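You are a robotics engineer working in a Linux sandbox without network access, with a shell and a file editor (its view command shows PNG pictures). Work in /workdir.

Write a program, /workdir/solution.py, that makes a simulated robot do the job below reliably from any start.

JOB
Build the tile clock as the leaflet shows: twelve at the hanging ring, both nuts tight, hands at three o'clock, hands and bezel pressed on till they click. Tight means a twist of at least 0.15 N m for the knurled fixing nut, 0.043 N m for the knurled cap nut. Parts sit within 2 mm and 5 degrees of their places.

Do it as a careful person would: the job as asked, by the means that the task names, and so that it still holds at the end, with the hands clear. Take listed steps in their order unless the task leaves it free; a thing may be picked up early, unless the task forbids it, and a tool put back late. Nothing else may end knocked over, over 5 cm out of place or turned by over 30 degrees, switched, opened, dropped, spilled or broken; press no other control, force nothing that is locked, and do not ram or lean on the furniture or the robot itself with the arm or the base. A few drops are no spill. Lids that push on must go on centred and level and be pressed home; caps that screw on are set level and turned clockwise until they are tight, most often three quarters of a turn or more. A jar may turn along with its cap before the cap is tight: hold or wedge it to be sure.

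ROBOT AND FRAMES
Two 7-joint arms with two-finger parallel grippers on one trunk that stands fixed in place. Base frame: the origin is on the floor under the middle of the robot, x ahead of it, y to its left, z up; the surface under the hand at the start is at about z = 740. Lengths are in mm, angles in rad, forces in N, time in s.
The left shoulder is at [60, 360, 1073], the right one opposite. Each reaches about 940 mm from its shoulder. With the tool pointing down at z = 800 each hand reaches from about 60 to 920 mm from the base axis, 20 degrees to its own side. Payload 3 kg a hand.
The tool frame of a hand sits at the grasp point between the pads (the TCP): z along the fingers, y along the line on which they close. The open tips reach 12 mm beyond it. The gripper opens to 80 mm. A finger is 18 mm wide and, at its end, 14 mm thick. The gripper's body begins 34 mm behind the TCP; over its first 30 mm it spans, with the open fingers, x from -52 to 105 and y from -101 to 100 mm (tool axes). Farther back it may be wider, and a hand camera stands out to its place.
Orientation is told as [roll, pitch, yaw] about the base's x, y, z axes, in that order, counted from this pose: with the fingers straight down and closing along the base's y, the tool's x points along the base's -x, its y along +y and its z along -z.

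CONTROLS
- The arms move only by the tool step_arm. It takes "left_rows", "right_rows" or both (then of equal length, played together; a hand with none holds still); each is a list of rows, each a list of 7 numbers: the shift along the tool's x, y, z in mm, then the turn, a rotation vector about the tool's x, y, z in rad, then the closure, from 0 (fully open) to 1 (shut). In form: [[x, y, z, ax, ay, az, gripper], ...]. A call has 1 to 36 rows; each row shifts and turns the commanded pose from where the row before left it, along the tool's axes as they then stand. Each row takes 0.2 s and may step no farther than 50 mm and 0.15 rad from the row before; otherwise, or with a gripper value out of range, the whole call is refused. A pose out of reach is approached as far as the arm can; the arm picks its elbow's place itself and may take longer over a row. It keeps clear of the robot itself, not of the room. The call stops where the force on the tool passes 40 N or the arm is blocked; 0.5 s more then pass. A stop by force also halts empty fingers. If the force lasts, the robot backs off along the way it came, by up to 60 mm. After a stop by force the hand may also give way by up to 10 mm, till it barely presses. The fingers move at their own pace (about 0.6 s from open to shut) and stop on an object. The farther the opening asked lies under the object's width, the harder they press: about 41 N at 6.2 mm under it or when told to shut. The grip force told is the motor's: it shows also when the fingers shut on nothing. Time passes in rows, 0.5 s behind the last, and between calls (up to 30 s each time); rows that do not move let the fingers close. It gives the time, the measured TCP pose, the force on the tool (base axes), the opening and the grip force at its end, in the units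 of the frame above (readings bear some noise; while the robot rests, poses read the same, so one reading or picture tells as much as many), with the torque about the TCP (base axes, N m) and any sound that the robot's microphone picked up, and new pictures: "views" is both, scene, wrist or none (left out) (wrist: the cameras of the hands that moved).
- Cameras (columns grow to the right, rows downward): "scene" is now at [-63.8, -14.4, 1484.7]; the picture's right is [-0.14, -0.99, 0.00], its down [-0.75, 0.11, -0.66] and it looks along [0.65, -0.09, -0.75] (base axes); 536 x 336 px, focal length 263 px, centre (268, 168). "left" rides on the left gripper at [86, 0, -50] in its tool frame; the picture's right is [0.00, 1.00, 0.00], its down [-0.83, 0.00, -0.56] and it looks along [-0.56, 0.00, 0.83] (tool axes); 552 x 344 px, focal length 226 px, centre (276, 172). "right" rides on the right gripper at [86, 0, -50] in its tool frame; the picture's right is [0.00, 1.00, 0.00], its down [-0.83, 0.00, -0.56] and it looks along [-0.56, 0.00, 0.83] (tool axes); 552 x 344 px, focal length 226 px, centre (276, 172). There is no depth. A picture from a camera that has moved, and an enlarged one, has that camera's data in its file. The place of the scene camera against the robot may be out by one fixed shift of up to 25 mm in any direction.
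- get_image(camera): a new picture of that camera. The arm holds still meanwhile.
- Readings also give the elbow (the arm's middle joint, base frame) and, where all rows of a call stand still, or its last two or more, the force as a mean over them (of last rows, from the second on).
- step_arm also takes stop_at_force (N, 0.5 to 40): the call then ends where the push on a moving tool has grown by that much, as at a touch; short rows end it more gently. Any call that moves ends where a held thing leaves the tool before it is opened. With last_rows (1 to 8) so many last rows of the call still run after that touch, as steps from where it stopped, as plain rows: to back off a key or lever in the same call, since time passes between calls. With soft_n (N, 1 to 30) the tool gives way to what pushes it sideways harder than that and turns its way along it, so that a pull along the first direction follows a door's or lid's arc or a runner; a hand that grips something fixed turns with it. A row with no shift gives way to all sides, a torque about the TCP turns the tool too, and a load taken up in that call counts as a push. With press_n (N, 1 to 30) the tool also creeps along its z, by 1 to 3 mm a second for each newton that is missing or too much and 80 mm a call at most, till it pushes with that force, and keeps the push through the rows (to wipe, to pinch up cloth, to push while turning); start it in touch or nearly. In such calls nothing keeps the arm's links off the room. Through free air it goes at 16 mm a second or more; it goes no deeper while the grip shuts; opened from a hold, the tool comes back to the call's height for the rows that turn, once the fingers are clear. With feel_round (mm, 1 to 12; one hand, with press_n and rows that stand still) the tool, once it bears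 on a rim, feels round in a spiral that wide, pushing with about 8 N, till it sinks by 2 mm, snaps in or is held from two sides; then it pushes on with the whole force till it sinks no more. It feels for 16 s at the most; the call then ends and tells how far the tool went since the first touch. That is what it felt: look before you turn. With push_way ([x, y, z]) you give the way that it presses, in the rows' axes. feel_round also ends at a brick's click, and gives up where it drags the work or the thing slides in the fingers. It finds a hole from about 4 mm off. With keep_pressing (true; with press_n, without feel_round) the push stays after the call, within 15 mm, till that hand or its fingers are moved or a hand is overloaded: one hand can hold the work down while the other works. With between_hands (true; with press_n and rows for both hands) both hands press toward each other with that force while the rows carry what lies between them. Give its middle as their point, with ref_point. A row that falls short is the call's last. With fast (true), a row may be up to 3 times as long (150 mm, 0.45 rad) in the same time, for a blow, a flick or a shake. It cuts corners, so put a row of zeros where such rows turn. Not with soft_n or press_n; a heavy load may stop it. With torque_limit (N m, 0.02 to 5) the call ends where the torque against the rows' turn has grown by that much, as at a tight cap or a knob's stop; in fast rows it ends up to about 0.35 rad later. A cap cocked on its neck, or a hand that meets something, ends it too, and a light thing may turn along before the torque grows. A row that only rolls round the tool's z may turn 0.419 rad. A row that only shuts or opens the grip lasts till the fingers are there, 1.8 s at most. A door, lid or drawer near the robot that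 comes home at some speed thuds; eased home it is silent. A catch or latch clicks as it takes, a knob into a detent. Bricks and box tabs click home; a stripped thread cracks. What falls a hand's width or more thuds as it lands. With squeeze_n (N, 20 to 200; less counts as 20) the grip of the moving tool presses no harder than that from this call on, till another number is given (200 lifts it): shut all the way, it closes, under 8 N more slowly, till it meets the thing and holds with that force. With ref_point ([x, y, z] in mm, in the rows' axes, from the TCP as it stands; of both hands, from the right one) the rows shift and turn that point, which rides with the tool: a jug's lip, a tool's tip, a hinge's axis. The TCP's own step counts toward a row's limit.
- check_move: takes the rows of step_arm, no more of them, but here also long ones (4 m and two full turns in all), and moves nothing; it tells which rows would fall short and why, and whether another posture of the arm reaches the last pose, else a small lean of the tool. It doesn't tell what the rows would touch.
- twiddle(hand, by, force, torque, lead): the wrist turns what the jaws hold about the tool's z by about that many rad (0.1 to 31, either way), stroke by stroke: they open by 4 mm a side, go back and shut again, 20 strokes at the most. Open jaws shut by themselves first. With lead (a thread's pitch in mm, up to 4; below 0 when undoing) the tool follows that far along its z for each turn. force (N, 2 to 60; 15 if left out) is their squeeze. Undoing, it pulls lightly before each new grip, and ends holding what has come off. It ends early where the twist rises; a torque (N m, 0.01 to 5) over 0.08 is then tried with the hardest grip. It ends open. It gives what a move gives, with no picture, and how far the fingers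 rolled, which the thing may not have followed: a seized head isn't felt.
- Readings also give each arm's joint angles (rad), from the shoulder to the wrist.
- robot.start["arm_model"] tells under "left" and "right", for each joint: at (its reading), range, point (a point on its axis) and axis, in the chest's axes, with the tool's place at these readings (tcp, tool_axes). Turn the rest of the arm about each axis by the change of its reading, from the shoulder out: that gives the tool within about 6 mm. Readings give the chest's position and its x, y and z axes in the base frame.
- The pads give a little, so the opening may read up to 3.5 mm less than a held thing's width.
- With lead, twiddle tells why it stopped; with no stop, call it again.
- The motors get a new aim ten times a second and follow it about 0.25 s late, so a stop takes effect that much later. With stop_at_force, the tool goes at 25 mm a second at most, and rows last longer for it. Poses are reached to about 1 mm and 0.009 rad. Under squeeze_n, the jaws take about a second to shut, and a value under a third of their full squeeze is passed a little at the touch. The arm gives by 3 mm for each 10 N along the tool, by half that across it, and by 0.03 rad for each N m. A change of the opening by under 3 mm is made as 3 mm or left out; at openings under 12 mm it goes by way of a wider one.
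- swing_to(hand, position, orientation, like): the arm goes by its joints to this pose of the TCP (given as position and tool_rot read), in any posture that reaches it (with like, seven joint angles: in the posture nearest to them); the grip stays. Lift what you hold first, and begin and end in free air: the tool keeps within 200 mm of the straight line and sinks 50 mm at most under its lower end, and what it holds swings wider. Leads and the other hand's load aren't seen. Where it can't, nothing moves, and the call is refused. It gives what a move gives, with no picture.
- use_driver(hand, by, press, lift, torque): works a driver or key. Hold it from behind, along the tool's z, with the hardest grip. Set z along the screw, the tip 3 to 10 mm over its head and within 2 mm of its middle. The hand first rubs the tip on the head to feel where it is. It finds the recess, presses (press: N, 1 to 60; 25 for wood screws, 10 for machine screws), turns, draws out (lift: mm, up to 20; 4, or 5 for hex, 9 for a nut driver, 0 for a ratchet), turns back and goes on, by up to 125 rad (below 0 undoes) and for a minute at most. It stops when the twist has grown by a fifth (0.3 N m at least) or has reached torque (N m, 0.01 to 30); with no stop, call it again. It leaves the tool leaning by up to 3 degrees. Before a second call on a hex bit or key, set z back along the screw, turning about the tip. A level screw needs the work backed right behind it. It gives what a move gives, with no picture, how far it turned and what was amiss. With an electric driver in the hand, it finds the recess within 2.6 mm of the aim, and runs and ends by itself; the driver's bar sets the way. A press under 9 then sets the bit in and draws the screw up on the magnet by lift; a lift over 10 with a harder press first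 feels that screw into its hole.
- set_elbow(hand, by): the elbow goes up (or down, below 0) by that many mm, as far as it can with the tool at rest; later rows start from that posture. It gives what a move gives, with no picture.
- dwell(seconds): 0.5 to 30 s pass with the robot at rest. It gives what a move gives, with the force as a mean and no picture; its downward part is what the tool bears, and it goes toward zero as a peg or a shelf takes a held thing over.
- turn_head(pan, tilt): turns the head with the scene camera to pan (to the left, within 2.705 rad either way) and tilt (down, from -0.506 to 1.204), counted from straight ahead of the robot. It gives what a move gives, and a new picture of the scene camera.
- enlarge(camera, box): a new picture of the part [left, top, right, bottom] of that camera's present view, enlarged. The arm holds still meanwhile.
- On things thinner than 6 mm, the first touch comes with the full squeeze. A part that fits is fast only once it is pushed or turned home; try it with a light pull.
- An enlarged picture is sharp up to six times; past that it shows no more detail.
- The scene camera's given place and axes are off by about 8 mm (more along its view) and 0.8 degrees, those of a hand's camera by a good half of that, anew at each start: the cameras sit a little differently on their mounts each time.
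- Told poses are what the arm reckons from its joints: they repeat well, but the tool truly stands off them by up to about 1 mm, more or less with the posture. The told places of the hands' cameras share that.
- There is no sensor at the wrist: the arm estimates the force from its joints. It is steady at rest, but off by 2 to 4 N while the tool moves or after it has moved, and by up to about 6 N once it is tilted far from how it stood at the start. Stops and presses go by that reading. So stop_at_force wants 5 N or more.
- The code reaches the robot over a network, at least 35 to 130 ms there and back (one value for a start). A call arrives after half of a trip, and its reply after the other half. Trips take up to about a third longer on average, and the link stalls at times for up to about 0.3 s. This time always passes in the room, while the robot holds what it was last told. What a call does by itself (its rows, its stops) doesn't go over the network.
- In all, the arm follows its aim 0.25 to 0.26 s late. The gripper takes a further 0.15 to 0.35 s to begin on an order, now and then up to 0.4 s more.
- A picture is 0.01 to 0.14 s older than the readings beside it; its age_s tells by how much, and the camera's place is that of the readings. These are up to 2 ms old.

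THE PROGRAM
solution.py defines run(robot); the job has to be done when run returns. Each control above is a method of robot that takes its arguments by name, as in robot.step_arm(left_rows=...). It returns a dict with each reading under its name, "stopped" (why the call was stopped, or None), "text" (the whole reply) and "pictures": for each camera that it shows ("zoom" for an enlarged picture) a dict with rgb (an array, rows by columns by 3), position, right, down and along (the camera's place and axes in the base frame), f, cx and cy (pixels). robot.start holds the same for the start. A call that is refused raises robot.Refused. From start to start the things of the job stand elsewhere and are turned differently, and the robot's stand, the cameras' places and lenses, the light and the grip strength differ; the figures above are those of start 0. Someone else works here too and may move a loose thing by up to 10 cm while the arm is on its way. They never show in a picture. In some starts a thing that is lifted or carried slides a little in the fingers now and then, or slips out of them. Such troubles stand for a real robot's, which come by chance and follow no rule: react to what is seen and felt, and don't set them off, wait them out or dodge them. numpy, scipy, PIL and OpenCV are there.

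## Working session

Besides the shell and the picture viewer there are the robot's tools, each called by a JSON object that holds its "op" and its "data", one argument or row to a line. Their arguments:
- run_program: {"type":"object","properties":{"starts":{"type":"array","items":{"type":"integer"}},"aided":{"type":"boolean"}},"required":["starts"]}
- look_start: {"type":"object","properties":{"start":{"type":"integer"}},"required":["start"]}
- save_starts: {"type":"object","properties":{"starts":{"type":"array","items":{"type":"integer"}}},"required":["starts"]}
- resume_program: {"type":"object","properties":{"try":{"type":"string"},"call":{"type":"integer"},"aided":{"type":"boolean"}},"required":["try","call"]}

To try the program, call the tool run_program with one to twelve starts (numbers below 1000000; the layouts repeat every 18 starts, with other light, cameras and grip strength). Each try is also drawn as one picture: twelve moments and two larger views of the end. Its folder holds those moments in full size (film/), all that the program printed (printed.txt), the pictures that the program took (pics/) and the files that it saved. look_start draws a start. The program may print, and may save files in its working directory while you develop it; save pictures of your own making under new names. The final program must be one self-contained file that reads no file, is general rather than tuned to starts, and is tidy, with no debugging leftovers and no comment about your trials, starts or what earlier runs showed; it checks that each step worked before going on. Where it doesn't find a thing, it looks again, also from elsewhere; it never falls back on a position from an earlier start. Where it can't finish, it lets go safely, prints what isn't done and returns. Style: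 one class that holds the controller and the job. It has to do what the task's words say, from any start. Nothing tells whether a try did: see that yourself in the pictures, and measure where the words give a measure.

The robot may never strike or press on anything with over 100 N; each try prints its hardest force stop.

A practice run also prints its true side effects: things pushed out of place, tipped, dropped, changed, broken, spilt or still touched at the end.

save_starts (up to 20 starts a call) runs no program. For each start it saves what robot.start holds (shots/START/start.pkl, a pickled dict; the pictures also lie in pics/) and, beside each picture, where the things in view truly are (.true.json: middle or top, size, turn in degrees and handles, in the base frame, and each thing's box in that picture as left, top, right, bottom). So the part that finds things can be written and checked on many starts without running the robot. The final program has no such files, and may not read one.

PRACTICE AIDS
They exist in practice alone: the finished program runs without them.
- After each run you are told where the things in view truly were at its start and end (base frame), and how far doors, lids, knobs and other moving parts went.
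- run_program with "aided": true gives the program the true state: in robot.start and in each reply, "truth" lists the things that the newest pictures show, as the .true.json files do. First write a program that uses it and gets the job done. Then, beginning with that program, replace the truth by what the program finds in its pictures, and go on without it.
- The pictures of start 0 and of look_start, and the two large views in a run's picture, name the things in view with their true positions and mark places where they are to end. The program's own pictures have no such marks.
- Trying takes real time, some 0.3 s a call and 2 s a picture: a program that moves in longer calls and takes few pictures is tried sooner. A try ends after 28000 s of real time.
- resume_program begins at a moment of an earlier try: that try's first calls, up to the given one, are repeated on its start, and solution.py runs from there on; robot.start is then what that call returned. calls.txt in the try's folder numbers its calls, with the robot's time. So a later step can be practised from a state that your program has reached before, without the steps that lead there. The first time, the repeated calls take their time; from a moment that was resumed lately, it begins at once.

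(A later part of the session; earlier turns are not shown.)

```bash
cd /workdir; sed -n 420,850p clock.py
```

```text
        for tolerance in (0.35, 0.4, 0.5, 0.6, 0.7):
            error = carry(goal, point) - carry(self.tool(), point)
            off = np.abs(error) > tolerance * np.array([1, 1, 1.6])
            if not off.any():
                return
            nudge = off * np.sign(error) * np.clip(np.abs(error), 0.55, 3)
            self.play([np.r_[nudge @ self.tool()[:3, :3], 0, 0, 0]])

    def posture(self, pose):
        """Joint angles for a tool pose with the elbow straight up, where it keeps clear of the wall."""
        upper, fore, axis = np.hypot(316, 82.5), np.hypot(384, 82.5), pose[:3, 2]
        bearing = self.bearing(self.hand, pose @ frame(z=-207))
        outward = np.array([np.cos(bearing), np.sin(bearing), 0])
        pitch = np.arctan2(-axis @ outward, -axis[2])
        wrist = pose[:3, 3] - 207 * axis - self.shoulder(self.hand)
        out, up = wrist @ outward - 88 * np.cos(pitch), wrist[2] + 88 * np.sin(pitch)
        span = min(np.hypot(out, up), upper + fore - 1)
        shoulder = np.arctan2(out, up) - np.arccos((upper ** 2 + span ** 2 - fore ** 2) / (2 * upper * span)) - 0.255
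        elbow = np.arccos((span ** 2 - upper ** 2 - fore ** 2) / (2 * upper * fore)) + 0.467
        return [-SIDE[self.hand] * bearing, shoulder, 0, elbow, 0, np.pi - shoulder - elbow + pitch,
                SIDE[self.hand] * self.wrist_turn(self.hand, pose) - np.pi / 4]

    def swing(self, pose):
        stopped = self.act("swing_to", hand=self.hand, position=pose[:3, 3].tolist(), like=self.posture(pose),
                           orientation=Rotation.from_matrix((pose @ FINGERS_DOWN)[:3, :3]).as_euler("xyz").tolist())["stopped"]
        if stopped:
            raise RuntimeError(stopped)

    def travel(self, goal):
        """Takes the empty hand over to a pose, in short swings, at the lowest height that clears everything."""
        obstacles = self.obstacles()
        sag = min(70 * self.now[self.hand + "_joint angles"][2] ** 2, 80)  # while a swivelled elbow comes upright
        for height in self.table + HOVER + sag + np.array([0, 30, 60, 100, 160, 240]):
            start, end = (at_height(pose, max(height, pose[2, 3])) for pose in (self.tool(), goal))
            way = self.between(start, end, 25)
            if all(self.clearance(pose, self.opening(), obstacles) > 6 for pose in way):
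                break
        if start[2, 3] > self.tool()[2, 3] + 5:
            self.go(start, step=15)
        for leg in np.array_split(way, norm(end[:3, 3] - start[:3, 3]) // 180 + 1):
            self.swing(leg[-1])
        if end[2, 3] > goal[2, 3] + 5:
            self.go(goal)

    def convey(self, goal):
        """Carries the load to above a pose, low over whatever lies below it, so that it has not far to fall."""
        start, obstacles, body = self.tool(), self.obstacles([self.load]), THINGS[self.load].body
        droop = 25 if self.load == "bezel" else 0
        load = carry(self.held, np.vstack([body, body * [1, 1, 0] - [0, 0, droop]]))
        floor = self.table + 11 + start[2, 3] - carry(start, load)[:, 2].min()

        def lowest(pose):
            z = self.table + 160
            while z > floor and self.clearance(at_height(pose, z - 2), self.opening(), obstacles, load) > 6:
                z -= 2
            return z

        way = [start] + self.between(start, at_height(goal, start[2, 3]), 20)
        self.go(*map(at_height, way, maximum_filter([lowest(pose) for pose in way], 3)), step=25)

    def jaws(self, opening, squeeze=200):
        self.closure[self.hand] = float(np.clip(1 - opening / 80, 0, 1))
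        self.stay(2, squeeze_n=squeeze)

    def park(self):
        if apart(self.tool(), PARKED[self.hand]) > 20:
            self.rise()
            self.travel(PARKED[self.hand])

    def use(self, hand):
        """Makes a hand the working one and takes the other out of its way."""
        self.hand = OTHER[hand]
        self.park()
        self.hand = hand

    def nearer_hand(self, pose):
        return min(HANDS, key=lambda hand: apart(frame(*self.shoulder(hand)), pose))

    # ---------------------------------------------------------------- the cameras

    def look(self, points=None, margin=0.0):
        """A picture from the working hand's camera, enlarged round the points where some are given."""
        tool = self.tool()
        if points is None:
            picture = self.act("get_image", camera=self.hand)["pictures"][self.hand]
        else:
            lens = self.lens[self.hand]
            size = np.array(lens["rgb"].shape[1::-1], float)
            points = np.vstack([points + shift for shift in grid((-margin, margin), (-margin, margin), (0,))])
            uv = np.clip(self.project({**lens, "eye": tool @ self.mount[self.hand]}, points), 0, size)
            half = size / 2 * np.clip(np.max(np.ptp(uv, axis=0) / size), 1 / 6, 0.99)
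            middle = np.clip((uv.min(0) + uv.max(0)) / 2, half, size - half)
            box = np.r_[middle - half, middle + half].tolist()
            picture = self.act("enlarge", camera=self.hand, box=box)["pictures"]["zoom"]
        axes = np.array([picture["right"], picture["down"], picture["along"]], float).T
        tool[:3, :3] = Rotation.from_matrix(axes @ CAMERA_MOUNT[:3, :3].T).as_matrix()
        view = {**picture, "tool": tool, "eye": tool @ self.mount[self.hand]}
        half = self.opening() / 2
        tip = grid((-10.5, 10.5), (half - 1.5, half + 16), (-12, 12.5))
        root = np.vstack([tip[tip[:, 2] < 0], grid((-14, 14), (half + 12, half + 62), (-36,))])
        return self.covered(view, [carry(tool, solid * [1, side, 1]) for solid in (tip, root) for side in (1, -1)])

    def look_at(self, name, pose, margin):
        return self.look(carry(pose, THINGS[name].edges[:, :3]), margin)

    def covered(self, view, solids):
        """The view with the pixels blanked that some convex solids hide."""
        mask = np.zeros(view["rgb"].shape[:2], np.uint8)
        for corners in solids:
            cv2.fillConvexPoly(mask, cv2.convexHull(np.rint(self.project(view, corners)).astype(np.int32)), 1)
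        pixels = view["pixels"] if "pixels" in view else gaussian_filter(view["rgb"].astype(float), (0.9, 0.9, 0))
        return {**view, "pixels": np.where(mask[..., None], np.nan, pixels)}

    @staticmethod
    def project(view, points):
        seen = carry(inv(view["eye"]), points)
        return seen[..., :2] / np.maximum(seen[..., 2:], 1.0) * view["f"] + [view["cx"] - 0.5, view["cy"] - 0.5]

    @staticmethod
    def sample(view, colour, uv):
        """Layers of weighted colour at some pixels; with a single layer, edges count by their sign."""
        layers = np.moveaxis(view["pixels"] @ colour.T, 2, 0)
        return np.array([map_coordinates(layer, [uv[..., 1], uv[..., 0]], order=1, cval=np.nan) for layer in layers])

    def search(self, view, shape, pose, half):
        """Scores and poses, best first, at which a shape shows within half of a level pose."""
        edges, grain = shape.edges, shape.grain
        size = int(norm(edges[:, :2], axis=1).max() / grain) + 2
        xs, ys = (np.arange(-n, n + 1) * grain for n in np.ceil(np.broadcast_to(half, 2) / grain) + size)
        plane = np.dstack([*np.meshgrid(xs, ys), np.full((len(ys), len(xs)), np.median(edges[:, 2]))])
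        plan = self.sample(view, shape.colour, self.project(view, carry(pose, plane)))
        dy, dx = np.nan_to_num(np.gradient(plan, axis=(1, 2)))
        power = min(len(plan), 2)
        field = np.sum((-dx - 1j * dy) ** power, 0) / np.sum(dx * dx + dy * dy + 16, 0) ** (power / 2)
        field = cv2.GaussianBlur(np.dstack([field.real, field.imag]).astype(np.float32), (0, 0), 0.8)
        scores = []
        for yaw in shape.yaws:
            turned = moved(frame(yaw=yaw), edges)
            normals = (turned[:, 3] + 1j * turned[:, 4]) ** power / len(edges)
            columns, rows = np.rint(turned[:, :2] / grain).astype(int).T + size
            pattern = np.zeros((2 * size + 1, 2 * size + 1, 2), np.float32)
            np.add.at(pattern, (rows, columns), np.c_[normals.real, normals.imag])
            scores.append(cv2.matchTemplate(field, pattern, cv2.TM_CCORR))
        best, which = np.max(scores, 0), np.argmax(scores, 0)
        peaks = zip(*np.nonzero((best == maximum_filter(best, size)) & (best > 0.2)))
        return [(best[r, c], pose @ frame(xs[c + size], ys[r + size], 0, shape.yaws[which[r, c]]))
                for r, c in sorted(peaks, key=lambda peak: -best[peak])]

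    def match(self, view, shape, pose, span):
        """Where the picture changes most steeply across each edge, within span mm of its expected place.

        A wall that faces the camera is taken at its foot.
        """
        edges = shape.edges.copy()
        eye = carry(inv(pose), view["eye"][:3, 3])
        edges[:, 2] -= edges[:, 9] * (np.sum((eye - edges[:, :3]) * edges[:, 3:6], 1) > 0)
        placed = moved(pose, edges)
        uv = self.project(view, placed[:, :3])
        along, outward = (self.project(view, placed[:, :3] + 0.1 * way) - uv for way in (placed[:, 6:9], placed[:, 3:6]))
        across = along[:, ::-1] * [1, -1] / np.maximum(norm(along, axis=1, keepdims=True), 1e-9)
        across *= np.sign(np.sum(outward * across, 1, keepdims=True))
        scale = view["f"] / np.maximum(carry(inv(view["eye"]), placed[:, :3])[:, 2], 1.0)
        reach = np.clip(span * np.median(scale), 2.5, 60)
        steps = np.arange(-reach - 1, reach + 1.25, 0.5)
        profile = self.sample(view, shape.colour, uv[:, None] + steps[:, None] * across[:, None])
        fall = profile[..., :-2] - profile[..., 2:]
        fall = fall[0] if len(fall) == 1 else norm(fall, axis=0)
        shown = ~np.isnan(fall).any(1)
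        fall = np.nan_to_num(fall)
        peak = np.clip(fall.argmax(1), 1, fall.shape[1] - 2)
        before, top, after = (fall[np.arange(len(fall)), peak + k] for k in (-1, 0, 1))
        offset = steps[peak + 1] + 0.25 * (before - after) / np.minimum(before - 2 * top + after, -1e-6)
        found = shown & (top > 3) & (top >= before) & (top >= after)
        return SimpleNamespace(points=edges[found, :3], uv=(uv + offset[:, None] * across)[found],
                               across=across[found], scale=scale[found], shown=shown.sum())

    def misses(self, view, pose, matched):
        """How far, in mm, a posed thing's edges lie from where they were matched."""
        return np.sum((self.project(view, carry(pose, matched.points)) - matched.uv) * matched.across, 1) / matched.scale

    @staticmethod
    def softened(misses, scale):
        return np.sign(misses) * np.sqrt(np.log1p((misses / scale) ** 2))

    def fit(self, views, shape, pose, slack, spans=(3, 1.5, 0.7)):
        """Fits a shape's edges to pictures; slack is the play sideways, in height, in tilt and in turn.

        Gives the share of the edges in sight that agree, in the worst of the pictures, and the pose.
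        """
        slack = np.array(slack, float)[[0, 0, 1, 2, 2, 3]]
        change = np.zeros(6)
        for span in spans:
            pairs = [(view, self.match(view, shape, pose @ twist(change * slack), span)) for view in views]

            def misses(x):
                return np.concatenate([self.misses(view, pose @ twist(x * slack), matched) for view, matched in pairs])

            weight = 4 / np.sqrt(16 + len(misses(change)))
            change = least_squares(lambda x: np.r_[weight * self.softened(misses(x), 0.05 + span / 8), x],
                                   change, max_nfev=15).x
        pose = pose @ twist(change * slack)
        return min(np.sum(np.abs(self.misses(view, pose, matched)) < 0.25 + 0.7 / matched.scale)
                   / max(matched.shown, len(shape.edges) / 4) for view, matched in pairs), pose

    def spot(self, view, name, guess, half, astray=False):
        """The best fit of a thing within half of a guess; one that has gone astray may lie higher, lower or aslant."""
        shape = THINGS[name]
        starts = [guess] + [pose for _, pose in self.search(view, shape, level(guess), half)[:2]]
        slack = (*((10, 10, 0.1) if astray else (4, 0.5, 0.005)), 0.001 if shape.round else 0.1)
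        spans = (10, 5, 2.5, 1.2, 0.7) if astray and name == "bezel" else (3, 1.5, 0.7)
        return surest(self.fit([view], shape, start, slack, spans) for start in starts)

    def identify(self, view, kind, pose):
        """The name of the thing at a pose, or None: a tile goes by its numeral, a nut by its colour."""
        if kind in ("tile", *NUMERALS):
            face = self.sample(view, GREY, self.project(view, carry(pose, FACE_POINTS)))[0]
            if np.isnan(face).any() or face.std() < 3:
                return None
            likeness = {numeral: -np.corrcoef(face, THINGS[numeral].ink)[0, 1] for numeral in NUMERALS}
            numeral = max(likeness, key=likeness.get)
            return numeral if likeness[numeral] > 0.7 else None
        if kind in POINTERS:
            return max(POINTERS, key=lambda name: self.fit([view], THINGS[name], pose, (1, 1, 0.01, 0.02), (1.5, 0.7))[0])
        if hasattr(THINGS[kind], "tint"):
            expected = THINGS[kind].tint
            red, _, blue = self.sample(view, COLOUR, self.project(view, carry(pose, expected.points)))
            shades = ((red - blue) / (red + blue + 1))[red < 245]
            if len(shades) > 30 and not expected.least < np.median(shades) < expected.most:
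                return None
        return kind

    # ---------------------------------------------------------------- finding things

    def landmark(self):
        """The round thing that tells where the middle of the case is."""
        return "disc" if "disc" in self.fitted else "case"

    def dial(self, view, case):
        """The case's edges as they show in a view, with the parts fitted so far."""
        sight = carry(inv(case), view["eye"][:3, 3]) - RIM[:, :3]
        behind_tiles = (np.sum(sight * RIM[:, 3:6], 1) < -1.1 * sight[:, 2]) & bool(self.fitted)
        under_bezel = "disc" in self.fitted and apart(self.everything().get("bezel", case), case) < 100
        edges = [RING] if under_bezel else [RING, RIM[~behind_tiles]]
        for hour, numeral in enumerate(NUMERALS):
            if numeral in self.fitted:
                edges.append(moved(self.fitted[numeral], THINGS[numeral].marks[::3]))
            else:
                beside = [NUMERALS[(hour + step) % 12] in self.fitted for step in (1, -1)]
                hidden = beside[0] & (POCKET[:, 4] > 0.9) | beside[1] & (POCKET[:, 4] < -0.9)
                edges.append(moved(frame(yaw=-hour * HOUR), POCKET[~hidden]))
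        return thing(np.vstack(edges), BRASS, turns(12))

    def fit_case(self, view, guess, spans=(2.5, 1.2, 0.7)):
        if self.mount[self.hand] is CAMERA_MOUNT:
            share, pose = self.sweep_dial(view, guess)
        else:
            share, pose = self.fit([view], self.dial(view, guess), guess, (5, 0.5, 0.001, 0.05), spans)
        return share, level(pose)

    def sweep_dial(self, view, guess):
        """Fits the dial freely, for a camera whose place is not yet known well enough to trust distances."""
        dial = thing(self.dial(view, guess).edges, BRASS, (-0.03, -0.015, 0, 0.015, 0.03), grain=1.5)
        starts = [found for rise in range(-20, 21, 4) for found in self.search(view, dial, frame(z=rise) @ guess, 30)[:1]]
        return self.fit([view], dial, surest(starts or [(0, guess)])[1], (5, 5, 0.02, 0.03), (4, 2, 1))

    def spot_case(self, view, guess):
        """The best fit of the case near a guess of its middle; the hanging ring tells its turn."""
        middle = level(self.spot(view, self.landmark(), guess, 20)[1])
        poses = [pose for _, pose in self.search(view, thing(RING, BRASS, turns(360), grain=1.5), middle, 0)]
        if self.fitted or not poses:
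            poses.append(frame(*middle[:3, 3], heading(self.places.get("case", middle))))
        return surest(self.fit_case(view, pose @ frame(yaw=turn), (4, 2, 1)) for pose in poses for turn in (0, -0.05, 0.05))

    def recognise(self, kind, guess, astray):
        """Takes a closer look at a likely spot; gives the name of the thing there, which is noted, or None."""
        view = self.look_at(kind, guess, 30 if kind == "case" else 15)
        share, pose = self.spot_case(view, guess) if kind == "case" else self.spot(view, kind, guess, 10, astray)
        name = self.identify(view, kind, pose)
        if share < (0.68 if kind == "bezel" else 0.55 if astray else 0.5) or name is None or name in self.fitted:
            return None
        self.note(name, pose)
        return name

    def scan(self, wanted, astray=False, near=None):
        """Seeks things in one picture, a wide one or one enlarged round a place; gives those that are still wanted."""
        view, wanted = self.look() if near is None else self.look(near[None, :3, 3], 160), list(wanted)
        middle = frame(*(view["tool"] if near is None else near)[:2, 3], self.table)
        half = 1.25 * (view["tool"][2, 3] - self.table) if near is None else 110
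        kinds = {name: "tile" if name in NUMERALS else name for name in wanted}
        for kind in dict.fromkeys(kinds.values()):
            shape = THINGS[self.landmark() if kind == "case" else kind]
            if hasattr(shape, "zone"):
                for score, pose in self.search(view, shape, at_height(shape.zone[0], self.table), shape.zone[1])[:1]:
                    if score > 0.75:
                        self.places[kind] = pose
                        wanted.remove(kind)
                continue
            floors = [DIAL_HEIGHT] if kind == "case" else [0, 15, 30, 45] if astray else [0]
            guesses = [(score - (0 if near is None else apart(guess, near) / 600), guess) for floor in floors
                       for score, guess in self.search(view, shape, frame(z=floor) @ middle, half)]
            known = [pose for name, pose in self.everything().items()
                     if kind == "tile" and name in NUMERALS and name not in wanted]
            chances = 4 if astray else 2
            for _, guess in sorted(guesses, key=lambda found: -found[0]):
                if not chances or kind not in [kinds[name] for name in wanted]:
                    break
                if all(self.off_sight(view, guess[:3, 3], pose[:3, 3]) > 8 for pose in known):
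                    name = self.recognise(kind, guess, astray)
                    known.append(guess)
                    chances -= name not in wanted
                    wanted = [other for other in wanted if other != name]
        return wanted

    @staticmethod
    def off_sight(view, target, point):
        """How far a point lies from the line of sight to a target."""
        sight = target - view["eye"][:3, 3]
        return norm(np.cross(point - target, sight)) / norm(sight)

    def find(self, wanted, astray=False):
        """Seeks things from one station after another; gives those that were not found."""
        for hand, x, y in STATIONS:
            if wanted:
                self.use(hand)
                self.travel(upright(x, y, self.table + OVERVIEW))
                wanted = self.scan(wanted, astray)
        return wanted

    def viewpoint(self, middle, turn, lean, back, above):
        """A tool pose with the camera on a thing, drawn back to where the arm reaches it and has room."""
        yaw = self.bearing(self.hand, middle) + turn * SIDE[self.hand]
        pose = upright(0, 0, 0, yaw, lean)
        pose[:3, 3] = middle[:3, 3] + carry(frame(yaw=yaw), (-back, 0, above)) - carry(pose, CAMERA_MOUNT[:3, 3])
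        homeward = frame(*carry(frame(yaw=self.bearing(self.hand, middle)), (-10, 0, 3)))
        obstacles = self.obstacles()
        for _ in range(40):
            if self.reach(self.hand, pose) < 10 or self.clearance(pose, 80, obstacles) < 15:
                pose = homeward @ pose
        return pose

    def look_round(self, name, place, closely):
        """Seeks a thing from three sides of a place, beginning with another side each time; tells whether it is found."""
        self.use(self.nearer_hand(place))
        self.jaws(80)
        for turn, above in np.roll(((0, 260), (-1.5, 220), (1.2, 220)), 1 - self.attempt, axis=0):
            self.travel(self.viewpoint(place, turn, 0, 0.5 * above, above))
            if not self.scan([name], name in STEPS, place if closely else None):
                return True
        return False

    def seek(self, name):
        """Finds a thing afresh: round where it was last seen, then from all stations.

        A part that has fallen by the case may lean on it or hide behind it, so the case is drawn away from there.
        """
        if name in self.places:
            last = at_height(self.places[name], self.table)
            if name in STEPS and self.look_round(name, last, True):
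                return
            if name in STEPS and self.draw_case_from(name) and self.look_round(name, last, True):
                return
            if self.look_round(name, last, False):
                return
        if self.find([name], name in STEPS):
            raise RuntimeError(f"the {name} is nowhere to be seen")

    def calibrate(self):
        """Finds how the working hand's camera sits on its mount, and the table's height, from views of the dial."""
        case, pairs = at_height(self.places["case"], self.table + DIAL_HEIGHT), []
        self.jaws(80)
        for station in CALIBRATION:
            self.travel(self.viewpoint(case, *station))
            view = self.look_at("case", case, 5)
            share, pose = self.sweep_dial(view, case)
            if share > 0.6:
                pairs.append((view, self.match(view, self.dial(view, pose), pose, 1)))
        if len(pairs) < 4:
            raise RuntimeError("too few views of the dial")

        def misses(x):
            off = [self.misses({**view, "eye": view["tool"] @ CAMERA_MOUNT @ twist(x[:6])}, case @ twist(x[6:12]), matched)
                   - x[12] / matched.scale for view, matched in pairs]
            return np.r_[0.3 * self.softened(np.concatenate(off), 0.3), x[:3] / 8, x[3:6] / 0.01, x[8] / 5, x[9:11] / 0.003]

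        x = least_squares(misses, np.zeros(13), x_scale="jac").x
        self.mount[self.hand] = CAMERA_MOUNT @ twist(x[:6])
        self.places["case"] = level(case @ twist(x[6:12]))
        self.heights[self.hand] = self.places["case"][2, 3] - DIAL_HEIGHT

    def track_case(self):
        """Measures the case afresh from where the hand is; gives the picture."""
        case = self.places["case"]
        view = self.look_at("case", case, 10)
        if self.load:
            body = THINGS[self.load].body
            solids = BEZEL_PIECES if self.load == "bezel" else [np.vstack([body + [0, 0, 2], body - [0, 0, 12]])]
            view = self.covered(view, carry(view["tool"] @ self.held, solids))
        share, pose = self.fit_case(view, at_height(case, self.table + DIAL_HEIGHT))
        if share < 0.5:
            share, pose = self.spot_case(view, at_height(case, self.table + DIAL_HEIGHT))
        if share < 0.5:
            raise RuntimeError("the case is not where it was")
        self.places["case"] = pose
        return view

    # ---------------------------------------------------------------- handling parts

    def plan(self, name, source, target):
        """The easiest way to take a part from one pose to another: strain, hand, grip and the pose it ends in."""
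        part, options = THINGS[name], []
        around, beside = (self.obstacles([name, "case", *self.fitted] if apart(pose, self.seat(name)) < 6 else [name],
                                         above=pose[2, 3] + 2) for pose in (source, target))
        for hand in HANDS:
            picks = [self.strain(hand, resting(source) @ grip, part.width + 10, around) for grip in part.grips]
            puts = [self.strain(hand, target @ grip, part.width + 7, beside) for grip in part.grips]
            pairs = [(np.argmin(picks), np.argmin(puts))] if part.round else [(k, k) for k in range(len(picks))]
            options += [SimpleNamespace(strain=picks[a] + puts[b] + 6 * (a > 1 and not part.round), hand=hand, grip=part.grips[a],
                                        end=target @ part.grips[b] @ inv(part.grips[a])) for a, b in pairs]
        return min(options, key=lambda option: option.strain)

    def seat(self, name):
        return self.places["case"] @ THINGS[name].seat

    def riders(self, name):
        """The things that move when one is pushed over the table."""
        if name == "board":
            return [part for part in ON_BOARD if part in self.places
                    and apart(self.places[part], self.places[name] @ THINGS[part].rest) < 5]
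        return list(self.fitted) if name == "case" else []

    def room(self, name, above=0.0):
```

```bash
cd /workdir; sed -n 850,1275p clock.py
```

```text
    def room(self, name, above=0.0):
        """A function that tells how far a thing at some pose would lie from all the others that reach above a height."""
        others = cKDTree(self.obstacles([name, *self.riders(name)], above)[:, :2])
        return lambda pose: others.query(carry(pose, THINGS[name].body)[:, :2])[0].min()

    def slide_goal(self, name, strain, farthest):
        """The near spot of least strain to which a thing can be pushed in a straight line, or None."""
        start = level(self.places[name])
        room = self.room(name, start[2, 3] + 4 if name in STEPS else 0)
        least, options = min(room(start) - 0.5, 10), []
        for yaw in turns(16):
            for length in np.arange(10, farthest + 1, 10):
                spot = frame(length * np.cos(yaw), length * np.sin(yaw)) @ start
                if room(spot) < least:
                    break
                options.append((strain(spot) + length / 40, spot))
        cost, spot = min(options, key=lambda option: option[0], default=(np.inf, None))
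        return spot if cost < np.inf else None

    def slide(self, name, spot):
        """Drags a thing over the table: the case by its spindle, a flat thing under the shut fingertips."""
        if spot is None:
            raise RuntimeError(f"there is nowhere to push the {name}")
        start, riders, opening = level(self.places[name]), self.riders(name), 24 * (name == "case")
        around = self.obstacles([name, *riders])
        near = around if name == "case" else self.obstacles([name])
        options = []
        for hand, yaw, lean in product(HANDS, turns(16), (0, 0.15, 0.3)):
            touch = frame(*THINGS[name].handle) @ upright(0, 0, 0, yaw, lean) @ frame(-9 * (lean > 0), 0, -FINGERTIP)
            options.append((self.strain(hand, start @ touch, opening, near) + lean
                            + self.strain(hand, spot @ touch, opening, around), hand, touch))
        strain, hand, touch = min(options, key=lambda option: option[0])
        if strain == np.inf:
            raise RuntimeError(f"no hand gets at the {name}")
        self.use(hand)
        self.jaws(opening)
        self.travel(at_height(start @ touch, self.table + HOVER))
        pose = self.glance(name)[1]
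        if self.lower(frame(z=-4 * (name != "case")) @ level(pose) @ touch) > 7:
            raise RuntimeError(f"something is in the way over the {name}")
        self.jaws(0)
        shift = frame(*(spot[:2, 3] - pose[:2, 3]))
        self.places.update({other: shift @ self.places[other] for other in [name, *riders] if other in self.places})
        pressed = frame(z=-3.5 * (name != "case")) @ self.tool()
        self.go(pressed, shift @ pressed, step=6)
        self.jaws(opening)
        self.rise()
        self.glance(name)

    def glance(self, name):
        """Checks from where the hand is that a thing lies where it was last seen; gives the picture and its pose."""
        if name == "case":
            return self.track_case(), self.places[name]
        view = self.look_at(name, self.places[name], 15)
        share, pose = self.spot(view, name, self.places[name], 15)
        if share < 0.5 or self.identify(view, name, pose) != name:
            raise RuntimeError(f"the {name} is not where it was")
        self.note(name, pose)
        return view, pose

    def note(self, name, pose):
        if name == "board":
            parts = self.riders(name) if name in self.places else ON_BOARD
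            self.places.update({part: pose @ THINGS[part].rest for part in parts})
        self.places[name] = at_height(pose, max(pose[2, 3], self.table - 1))

    def spare_reach(self, case):
        """How much reach is left at the farthest of the work that remains on a case at some pose."""
        spare = [self.reach(self.nearer_hand(self.places["board"]), case @ upright(0, 0, 25))]
        spare += [max(self.reach(hand, case @ THINGS[name].seat @ THINGS[name].grips[0]) for hand in HANDS)
                  for name in NUMERALS if name not in self.fitted]
        return min(spare)

    def draw_case_near(self):
        if self.spare_reach(self.places["case"]) < 3:
            self.slide("case", self.slide_goal("case", lambda spot: 0 if self.spare_reach(spot) > 15 else np.inf, 200))

    def draw_case_from(self, name):
        """Draws the case away from a part that lies by its edge, if there is room; tells whether it did."""
        case, place = self.places["case"], self.places[name]
        if not 50 < apart(place, case) < 170:
            return False

        def strain(spot):
            gain = (spot - case)[:2, 3] @ (case - place)[:2, 3] / apart(place, case)
            return max(50 - gain, 0) / 8 if gain > 15 and self.spare_reach(spot) > 5 else np.inf

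        del self.places[name]
        try:
            spot = self.slide_goal("case", strain, 90)
            if spot is not None:
                self.slide("case", spot)
        finally:
            self.places[name] = at_height(level(place), self.table)
        return spot is not None

    def free_spots(self, name):
        room = self.room(name)
        spots = [frame(x, y, self.table) for x in range(340, 700, 60) for y in range(-360, 200, 60)]
        return [spot @ frame(yaw=yaw) for spot in spots if room(spot) > 40 and apart(spot, self.places["case"]) > 110
                for yaw in (turns(1) if THINGS[name].round else turns(8))]

    def bring(self, name):
        """Gets a part to where one hand can both take and fit it: by pushing it or by setting it down elsewhere."""
        pose, seat, case = self.places[name], self.seat(name), self.places["case"]
        if name in self.riders("board"):
            rest = THINGS[name].rest
            self.slide("board", self.slide_goal("board", lambda spot: self.plan(name, spot @ rest, seat).strain, 40))
        elif self.plan(name, pose, pose).strain == np.inf:
            on_dial = apart(pose, case) < 95
            if not on_dial and (tilt(pose) > STEEP or name not in NUMERALS) and self.draw_case_from(name):
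                self.seek(name)
                return
            self.slide(name, self.slide_goal(name, lambda spot: np.inf if on_dial and apart(spot, case) > 72 else min(
                self.plan(name, spot, seat).strain, self.plan(name, spot, spot).strain + 3), 160))
        else:
            plans = [(self.plan(name, pose, spot), self.plan(name, spot, seat)) for spot in self.free_spots(name)]
            first, second = min(plans, key=lambda pair: pair[0].strain + pair[1].strain)
            if first.strain + second.strain == np.inf:
                raise RuntimeError(f"there is nowhere to set the {name} down")
            self.use(first.hand)
            self.pick(name, first.grip)
            self.set_down(first.end)

    def set_down(self, pose):
        goal = pose @ inv(self.held)
        self.convey(goal)
        self.lower(frame(z=-2) @ goal)
        self.release()
        self.rise()

    def holds(self, name):
        return abs(self.opening() - THINGS[name].width + 1) < 3

    def pick(self, name, grip):
        part, pose = THINGS[name], self.places[name]
        self.jaws(part.width + 10)
        self.travel(at_height(resting(pose) @ grip, self.table + HOVER))
        high, pose = self.glance(name)
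        if self.lower(frame(z=part.rise) @ resting(pose) @ grip) > 3:
            raise RuntimeError(f"something is in the way over the {name}")
        low = self.look_at(name, pose, 4)
        turn = 0.001 if part.round else 0.03
        share, pose = surest([self.fit([high, low], part, pose, (2, 0.4, 0.005, turn), (1.5, 0.7)),
                              self.fit([high, low], part, pose, (4, 4, 0.03, turn))], 0.1)
        if share < 0.4:
            raise RuntimeError(f"the {name} is not where it was")
        self.places[name] = pose
        goal = self.off_table(resting(pose) @ grip)
        short = self.lower(goal)
        if short < (5.5 if name == "bezel" else 3):
            self.settle(frame(z=short * (short > 1.5)) @ goal)
            self.jaws(0)
        if not self.holds(name):
            self.balked.append(goal)
            raise RuntimeError(f"the fingers do not get hold of the {name}")
        self.load, self.held = name, inv(self.tool()) @ pose
        self.held[1, 3] = inv(grip)[1, 3]
        if name == "bezel":  # the jaws square its wall up
            self.held = inv(frame(z=self.tool()[2, 3] - (pose @ grip)[2, 3]) @ grip)
        self.go(frame(z=part.rise) @ self.tool(), step=8)

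    def check_load(self):
        """Measures how the part sits in the fingers now: it may have slid down, and a clock hand may have turned."""
        part = THINGS[self.load]
        if not self.holds(self.load):
            raise RuntimeError(f"the {self.load} is out of the fingers")
        if self.load == "bezel":
            return
        view = self.look_at(self.load, frame(z=-2) @ self.tool() @ self.held, 8)
        pose, slack = view["tool"] @ self.held, (0.4, 3, 0.01, 0.001 if part.round else 0.03)
        turned = (0, -0.13, 0.13, -0.26, 0.26) if self.load in POINTERS else (0,)
        fits = [self.fit([view], part, frame(z=-drop) @ pose @ frame(yaw=yaw), slack, (2, 1, 0.6))
                for drop in (0, 3, 6) for yaw in turned]
        if max(share for share, _ in fits) < 0.4:
            fits.append(self.spot(view, self.load, pose, 10, astray=True))
        share, pose = surest(fits, 0.06)
        if share > 0.4:
            self.held = inv(view["tool"]) @ pose

    def fit_on_seat(self, view, name, seat):
        """The lowest good fit of a part on or over its seat."""
        part = THINGS[name]
        shape = thing(np.vstack([TILE_FACE, part.marks]), GREY, part.yaws) if name in NUMERALS else part
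        slack, spans = ((0.4, 2, 0.01), (2, 1, 0.6)) if name in ON_BOARD else ((2, 1, 0.02), (4, 2, 1, 0.6))
        fits = [self.fit([view], shape, frame(z=lift) @ seat, (*slack, 0.001 if part.round else 0.05), spans)
                for lift in np.arange(0, part.entry + 1, 3)]
        return surest([(share * (name in POINTERS or self.identify(view, name, pose) == name), pose)
                       for share, pose in fits], 0.27 * (name in NUMERALS))

    def release(self):
        self.jaws(THINGS[self.load].width + 7)
        self.places[self.load] = self.tool() @ self.held
        self.load = None

    def offer(self, seat):
        """Lowers the held part toward a seat in the case until it bears there or on its catch."""
        part = THINGS[self.load]

        def gap():
            return (self.tool() @ self.held)[2, 3] - (self.places["case"] @ seat)[2, 3]

        for attempt in range(3):
            self.convey(self.places["case"] @ seat @ inv(self.held))
            self.track_case()
            self.check_load()
            above = self.places["case"] @ frame(z=part.entry + 1.5) @ seat @ inv(self.held)
            if self.lower(above) < 6:
                self.settle(above, self.held[:3, 3])
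                self.sink(gap() + 2)
            if gap() > part.drop:
                self.check_load()
            if part.drop < gap() < part.entry + 3:
                self.stay(4, press_n=8, feel_round=2 + attempt)
            if gap() < part.drop:
                return
        raise RuntimeError(f"the {self.load} does not go in")

    def measure(self, name, least):
        """Looks for a part on its seat or above it; tells whether the least share of its edges show, and notes its pose."""
        part = THINGS[name]
        self.rise()
        self.track_case()
        seat = self.seat(name)
        view = self.look(np.vstack([carry(frame(z=lift) @ seat, part.edges[:, :3]) for lift in (0, part.entry)]), 6)
        share, pose = self.fit_on_seat(view, name, seat)
        if share > least:
            self.places[name] = pose
        return share > least

    def sits(self, name, height):
        """Whether a part was last seen true to its seat, and no higher above it than given."""
        off = inv(self.seat(name)) @ self.places[name]
        return (apart(off, frame()) < 1.8 and -3 < off[2, 3] < height + 1.8 and tilt(off) < (0.018 if name == "bezel" else 0.04)
                and (THINGS[name].round or abs(heading(off)) < 0.05))

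    def confirm(self, name, height):
        if not (self.measure(name, 0.4) and self.sits(name, height)):
            raise RuntimeError(f"the {name} does not sit right")

    def screw(self, name):
        """Runs a nut down the whole of its thread, then turns it on with a firm grip until the fingers slip on it."""
        part, thread, seat = THINGS[name], THINGS[name].thread, self.seat(name)
        lead, start = thread.pitch / (2 * np.pi), min(self.places[name][2, 3] - seat[2, 3], part.catch)

        def take_up(height):
            yaw = self.bearing(self.hand, seat) - SIDE[self.hand] * np.pi / 4 + 1.2
            goal = upright(*seat[:2, 3], seat[2, 3] + max(height, 0) + part.grips[0][2, 3], yaw)
            if self.tool()[2, 3] > goal[2, 3] + 20:
                self.travel(at_height(goal, self.table + HOVER))
                self.lower(goal)
            self.go(goal, step=10)
            self.settle(goal)

        self.jaws(part.width + 10)
        rolled = 0.0
        for _ in range(8):
            take_up(start - lead * rolled)
            reply = self.act("twiddle", hand=self.hand, by=7.4, lead=thread.pitch, force=thread.squeeze, torque=thread.torque)
            self.closure[self.hand] = 1 - self.opening() / 80
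            rolled += reply["fingers rolled"]
            if reply["stopped"] and rolled > part.catch / lead - 2:
                break
        for _ in range(3):
            take_up(0)
            self.jaws(0, thread.last_squeeze)
            gripped = self.holds(name)
            self.play([[0, 0, 0, 0, 0, 0.14]] * 18)
            self.jaws(part.width + 10)
        if not gripped or rolled < part.catch / lead - 2 and start > part.catch - 1:
            raise RuntimeError(f"the {name} has not run down its thread")

    def touches(self, name):
        """Where and how wide the fingertips bear on a part to push it straight down: on both sides of the spindle."""
        top = frame(*carry(self.seat(name), (0, 0, THINGS[name].top + FINGERTIP)))
        if name != "bezel":
            return {self.hand: top @ upright(0, 0, 0, heading(self.seat(name) @ self.grip_for(name)))}, 8.5
        around = self.obstacles([name, "case", *self.fitted])
        pairs = [{hand: top @ frame(yaw=yaw) @ upright(0, 95 * SIDE[hand], 0, -SIDE[hand] * np.pi / 2) for hand in HANDS}
                 for yaw in np.linspace(-0.5, 0.5, 11)]
        return min(pairs, key=lambda pair: sum(self.strain(hand, pair[hand], 0, around) for hand in HANDS)), 0

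    def grip_for(self, name):
        return min(THINGS[name].grips, key=lambda grip: abs(self.wrist_turn(self.hand, self.seat(name) @ grip)))

    def press(self, name):
        """Pushes a part down harder and harder until it snaps home."""
        touches, opening = self.touches(name)
        for self.hand in sorted(touches, key=lambda hand: hand != self.hand):
            touch = touches[self.hand]
            clear = frame(z=THINGS[name].entry + 2) @ touch
            self.jaws(opening)
            self.travel(at_height(touch, self.table + HOVER))
            self.lower(clear)
            self.settle(clear)
            self.lower(touch)
        for force in (12, 18, 24, 30):
            if not self.snapped:
                self.act("step_arm", press_n=force, **{hand + "_rows": [[0] * 6 + [self.closure[hand]]] * 6 for hand in touches})
        self.rise()
        self.use(self.hand)
        if not self.snapped:
            raise RuntimeError(f"the {name} has not snapped home")

    def fetch(self, name):
        """Takes a part to its seat and lets it go there."""
        self.draw_case_near()
        for _ in range(3):
            plan = self.plan(name, self.places[name], self.seat(name))
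            if plan.strain < np.inf:
                break
            self.bring(name)
        else:
            raise RuntimeError(f"no hand can both take and fit the {name}")
        seat = inv(self.places["case"]) @ plan.end
        self.use(plan.hand)
        self.pick(name, plan.grip)
        self.offer(seat)
        self.release()

    def true_up(self, name):
        """Shifts a ring that lies a little off its seat across, between jaws that close on where its wall belongs."""
        part = THINGS[name]
        dx, dy = (inv(self.places["case"]) @ self.places[name])[:2, 3]
        touches = [frame(yaw=np.arctan2(dy, dx) + side) @ upright(95, 0, FINGERTIP + 11.5, yaw)
                   for side in turns(2) for yaw in (-np.pi / 2, np.pi / 2)]
        around, opening = self.obstacles([name, "case", *self.fitted]), part.width + 20
        hand, touch = min(product(HANDS, touches),
                          key=lambda option: self.strain(option[0], self.seat(name) @ option[1], opening, around))
        self.use(hand)
        self.jaws(opening)
        self.travel(at_height(self.seat(name) @ touch, self.table + HOVER))
        self.track_case()
        if self.lower(self.seat(name) @ touch) > 3:
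            raise RuntimeError(f"something is in the way over the {name}")
        self.settle(self.seat(name) @ touch)
        self.jaws(part.width + 0.7)
        self.jaws(opening)

    def install(self, name):
        part = THINGS[name]
        if not self.sits(name, part.catch):
            if name == "bezel" and apart(self.places[name], self.seat(name)) < 6:
                self.true_up(name)
            else:
                self.fetch(name)
            self.confirm(name, part.catch)
        if hasattr(part, "thread"):
            self.screw(name)
        elif part.catch and not self.snapped:
            self.press(name)
        if part.catch:
            self.confirm(name, 0)
        self.fitted[name] = inv(self.places["case"]) @ self.places.pop(name)

    # ---------------------------------------------------------------- the job

    def let_go(self):
        """Frees the working hand, setting down what it still holds, and lifts both hands."""
        if self.stay(4):
            self.stay(4)
        if self.load and self.opening() > 3:
            spot = min(self.free_spots(self.load), key=lambda spot: apart(spot, self.tool()))
            self.set_down(frame(*spot[:3, 3], heading(self.tool() @ self.held)))
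        elif self.load:
            source, pose = self.places[self.load], self.tool() @ self.held
            back = (source - pose)[:2, 3] * min(30 / (apart(source, pose) + 1), 1)  # it fell before the arm stopped
            self.places[self.load], self.load = frame(*back) @ pose, None
        self.jaws(min(self.opening() + 7, 80))
        for self.hand in (OTHER[self.hand], self.hand):
            self.rise()

    def recover(self, name):
        """After a mishap: finds the case and the part afresh."""
        self.let_go()
        if name in ON_BOARD:
            self.seek("board")
        self.seek("case")
        if name in self.places and apart(self.places[name], self.seat(name)) < 20:
            self.travel(self.viewpoint(self.seat(name), 0, 0, 90, 130))
            if self.measure(name, 0.5 if name in ON_BOARD else 0.68):
                return
        self.seek(name)

    def survey(self):
        if "case" in self.find(["case", "leaflet"]):
            raise RuntimeError("the case is nowhere to be seen")
        for hand in HANDS[::-1]:
            self.use(hand)
            self.calibrate()
        self.find(["leaflet", "wall", "board", "bezel", *NUMERALS])
        self.surveyed = True

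    def complete(self, name):
        """Tries a step until it is done or the attempts are used up; tells whether it is done."""
        self.snapped, self.balked = False, []
        for self.attempt in range(ATTEMPTS):
            try:
                if not self.surveyed:
                    self.survey()
                if self.attempt or name not in self.places:
                    self.recover(name)
                self.install(name)
                return True
            except Exception as trouble:
                print(f"{name}: {trouble}")
        return False

    def withdraw(self):
        for step in (self.let_go, self.park, lambda: self.use(self.hand)):
            try:
                step()
            except Exception as trouble:
                print(f"withdrawing: {trouble}")

    def build(self):
        for name in STEPS:
            if name not in self.fitted and not self.complete(name):
                break
        self.withdraw()
        undone = [name for name in STEPS if name not in self.fitted]
        print("Not done: " + ", ".join(undone) if undone else "The clock is built.")


def run(robot):
    ClockBuilder(robot).build()
```

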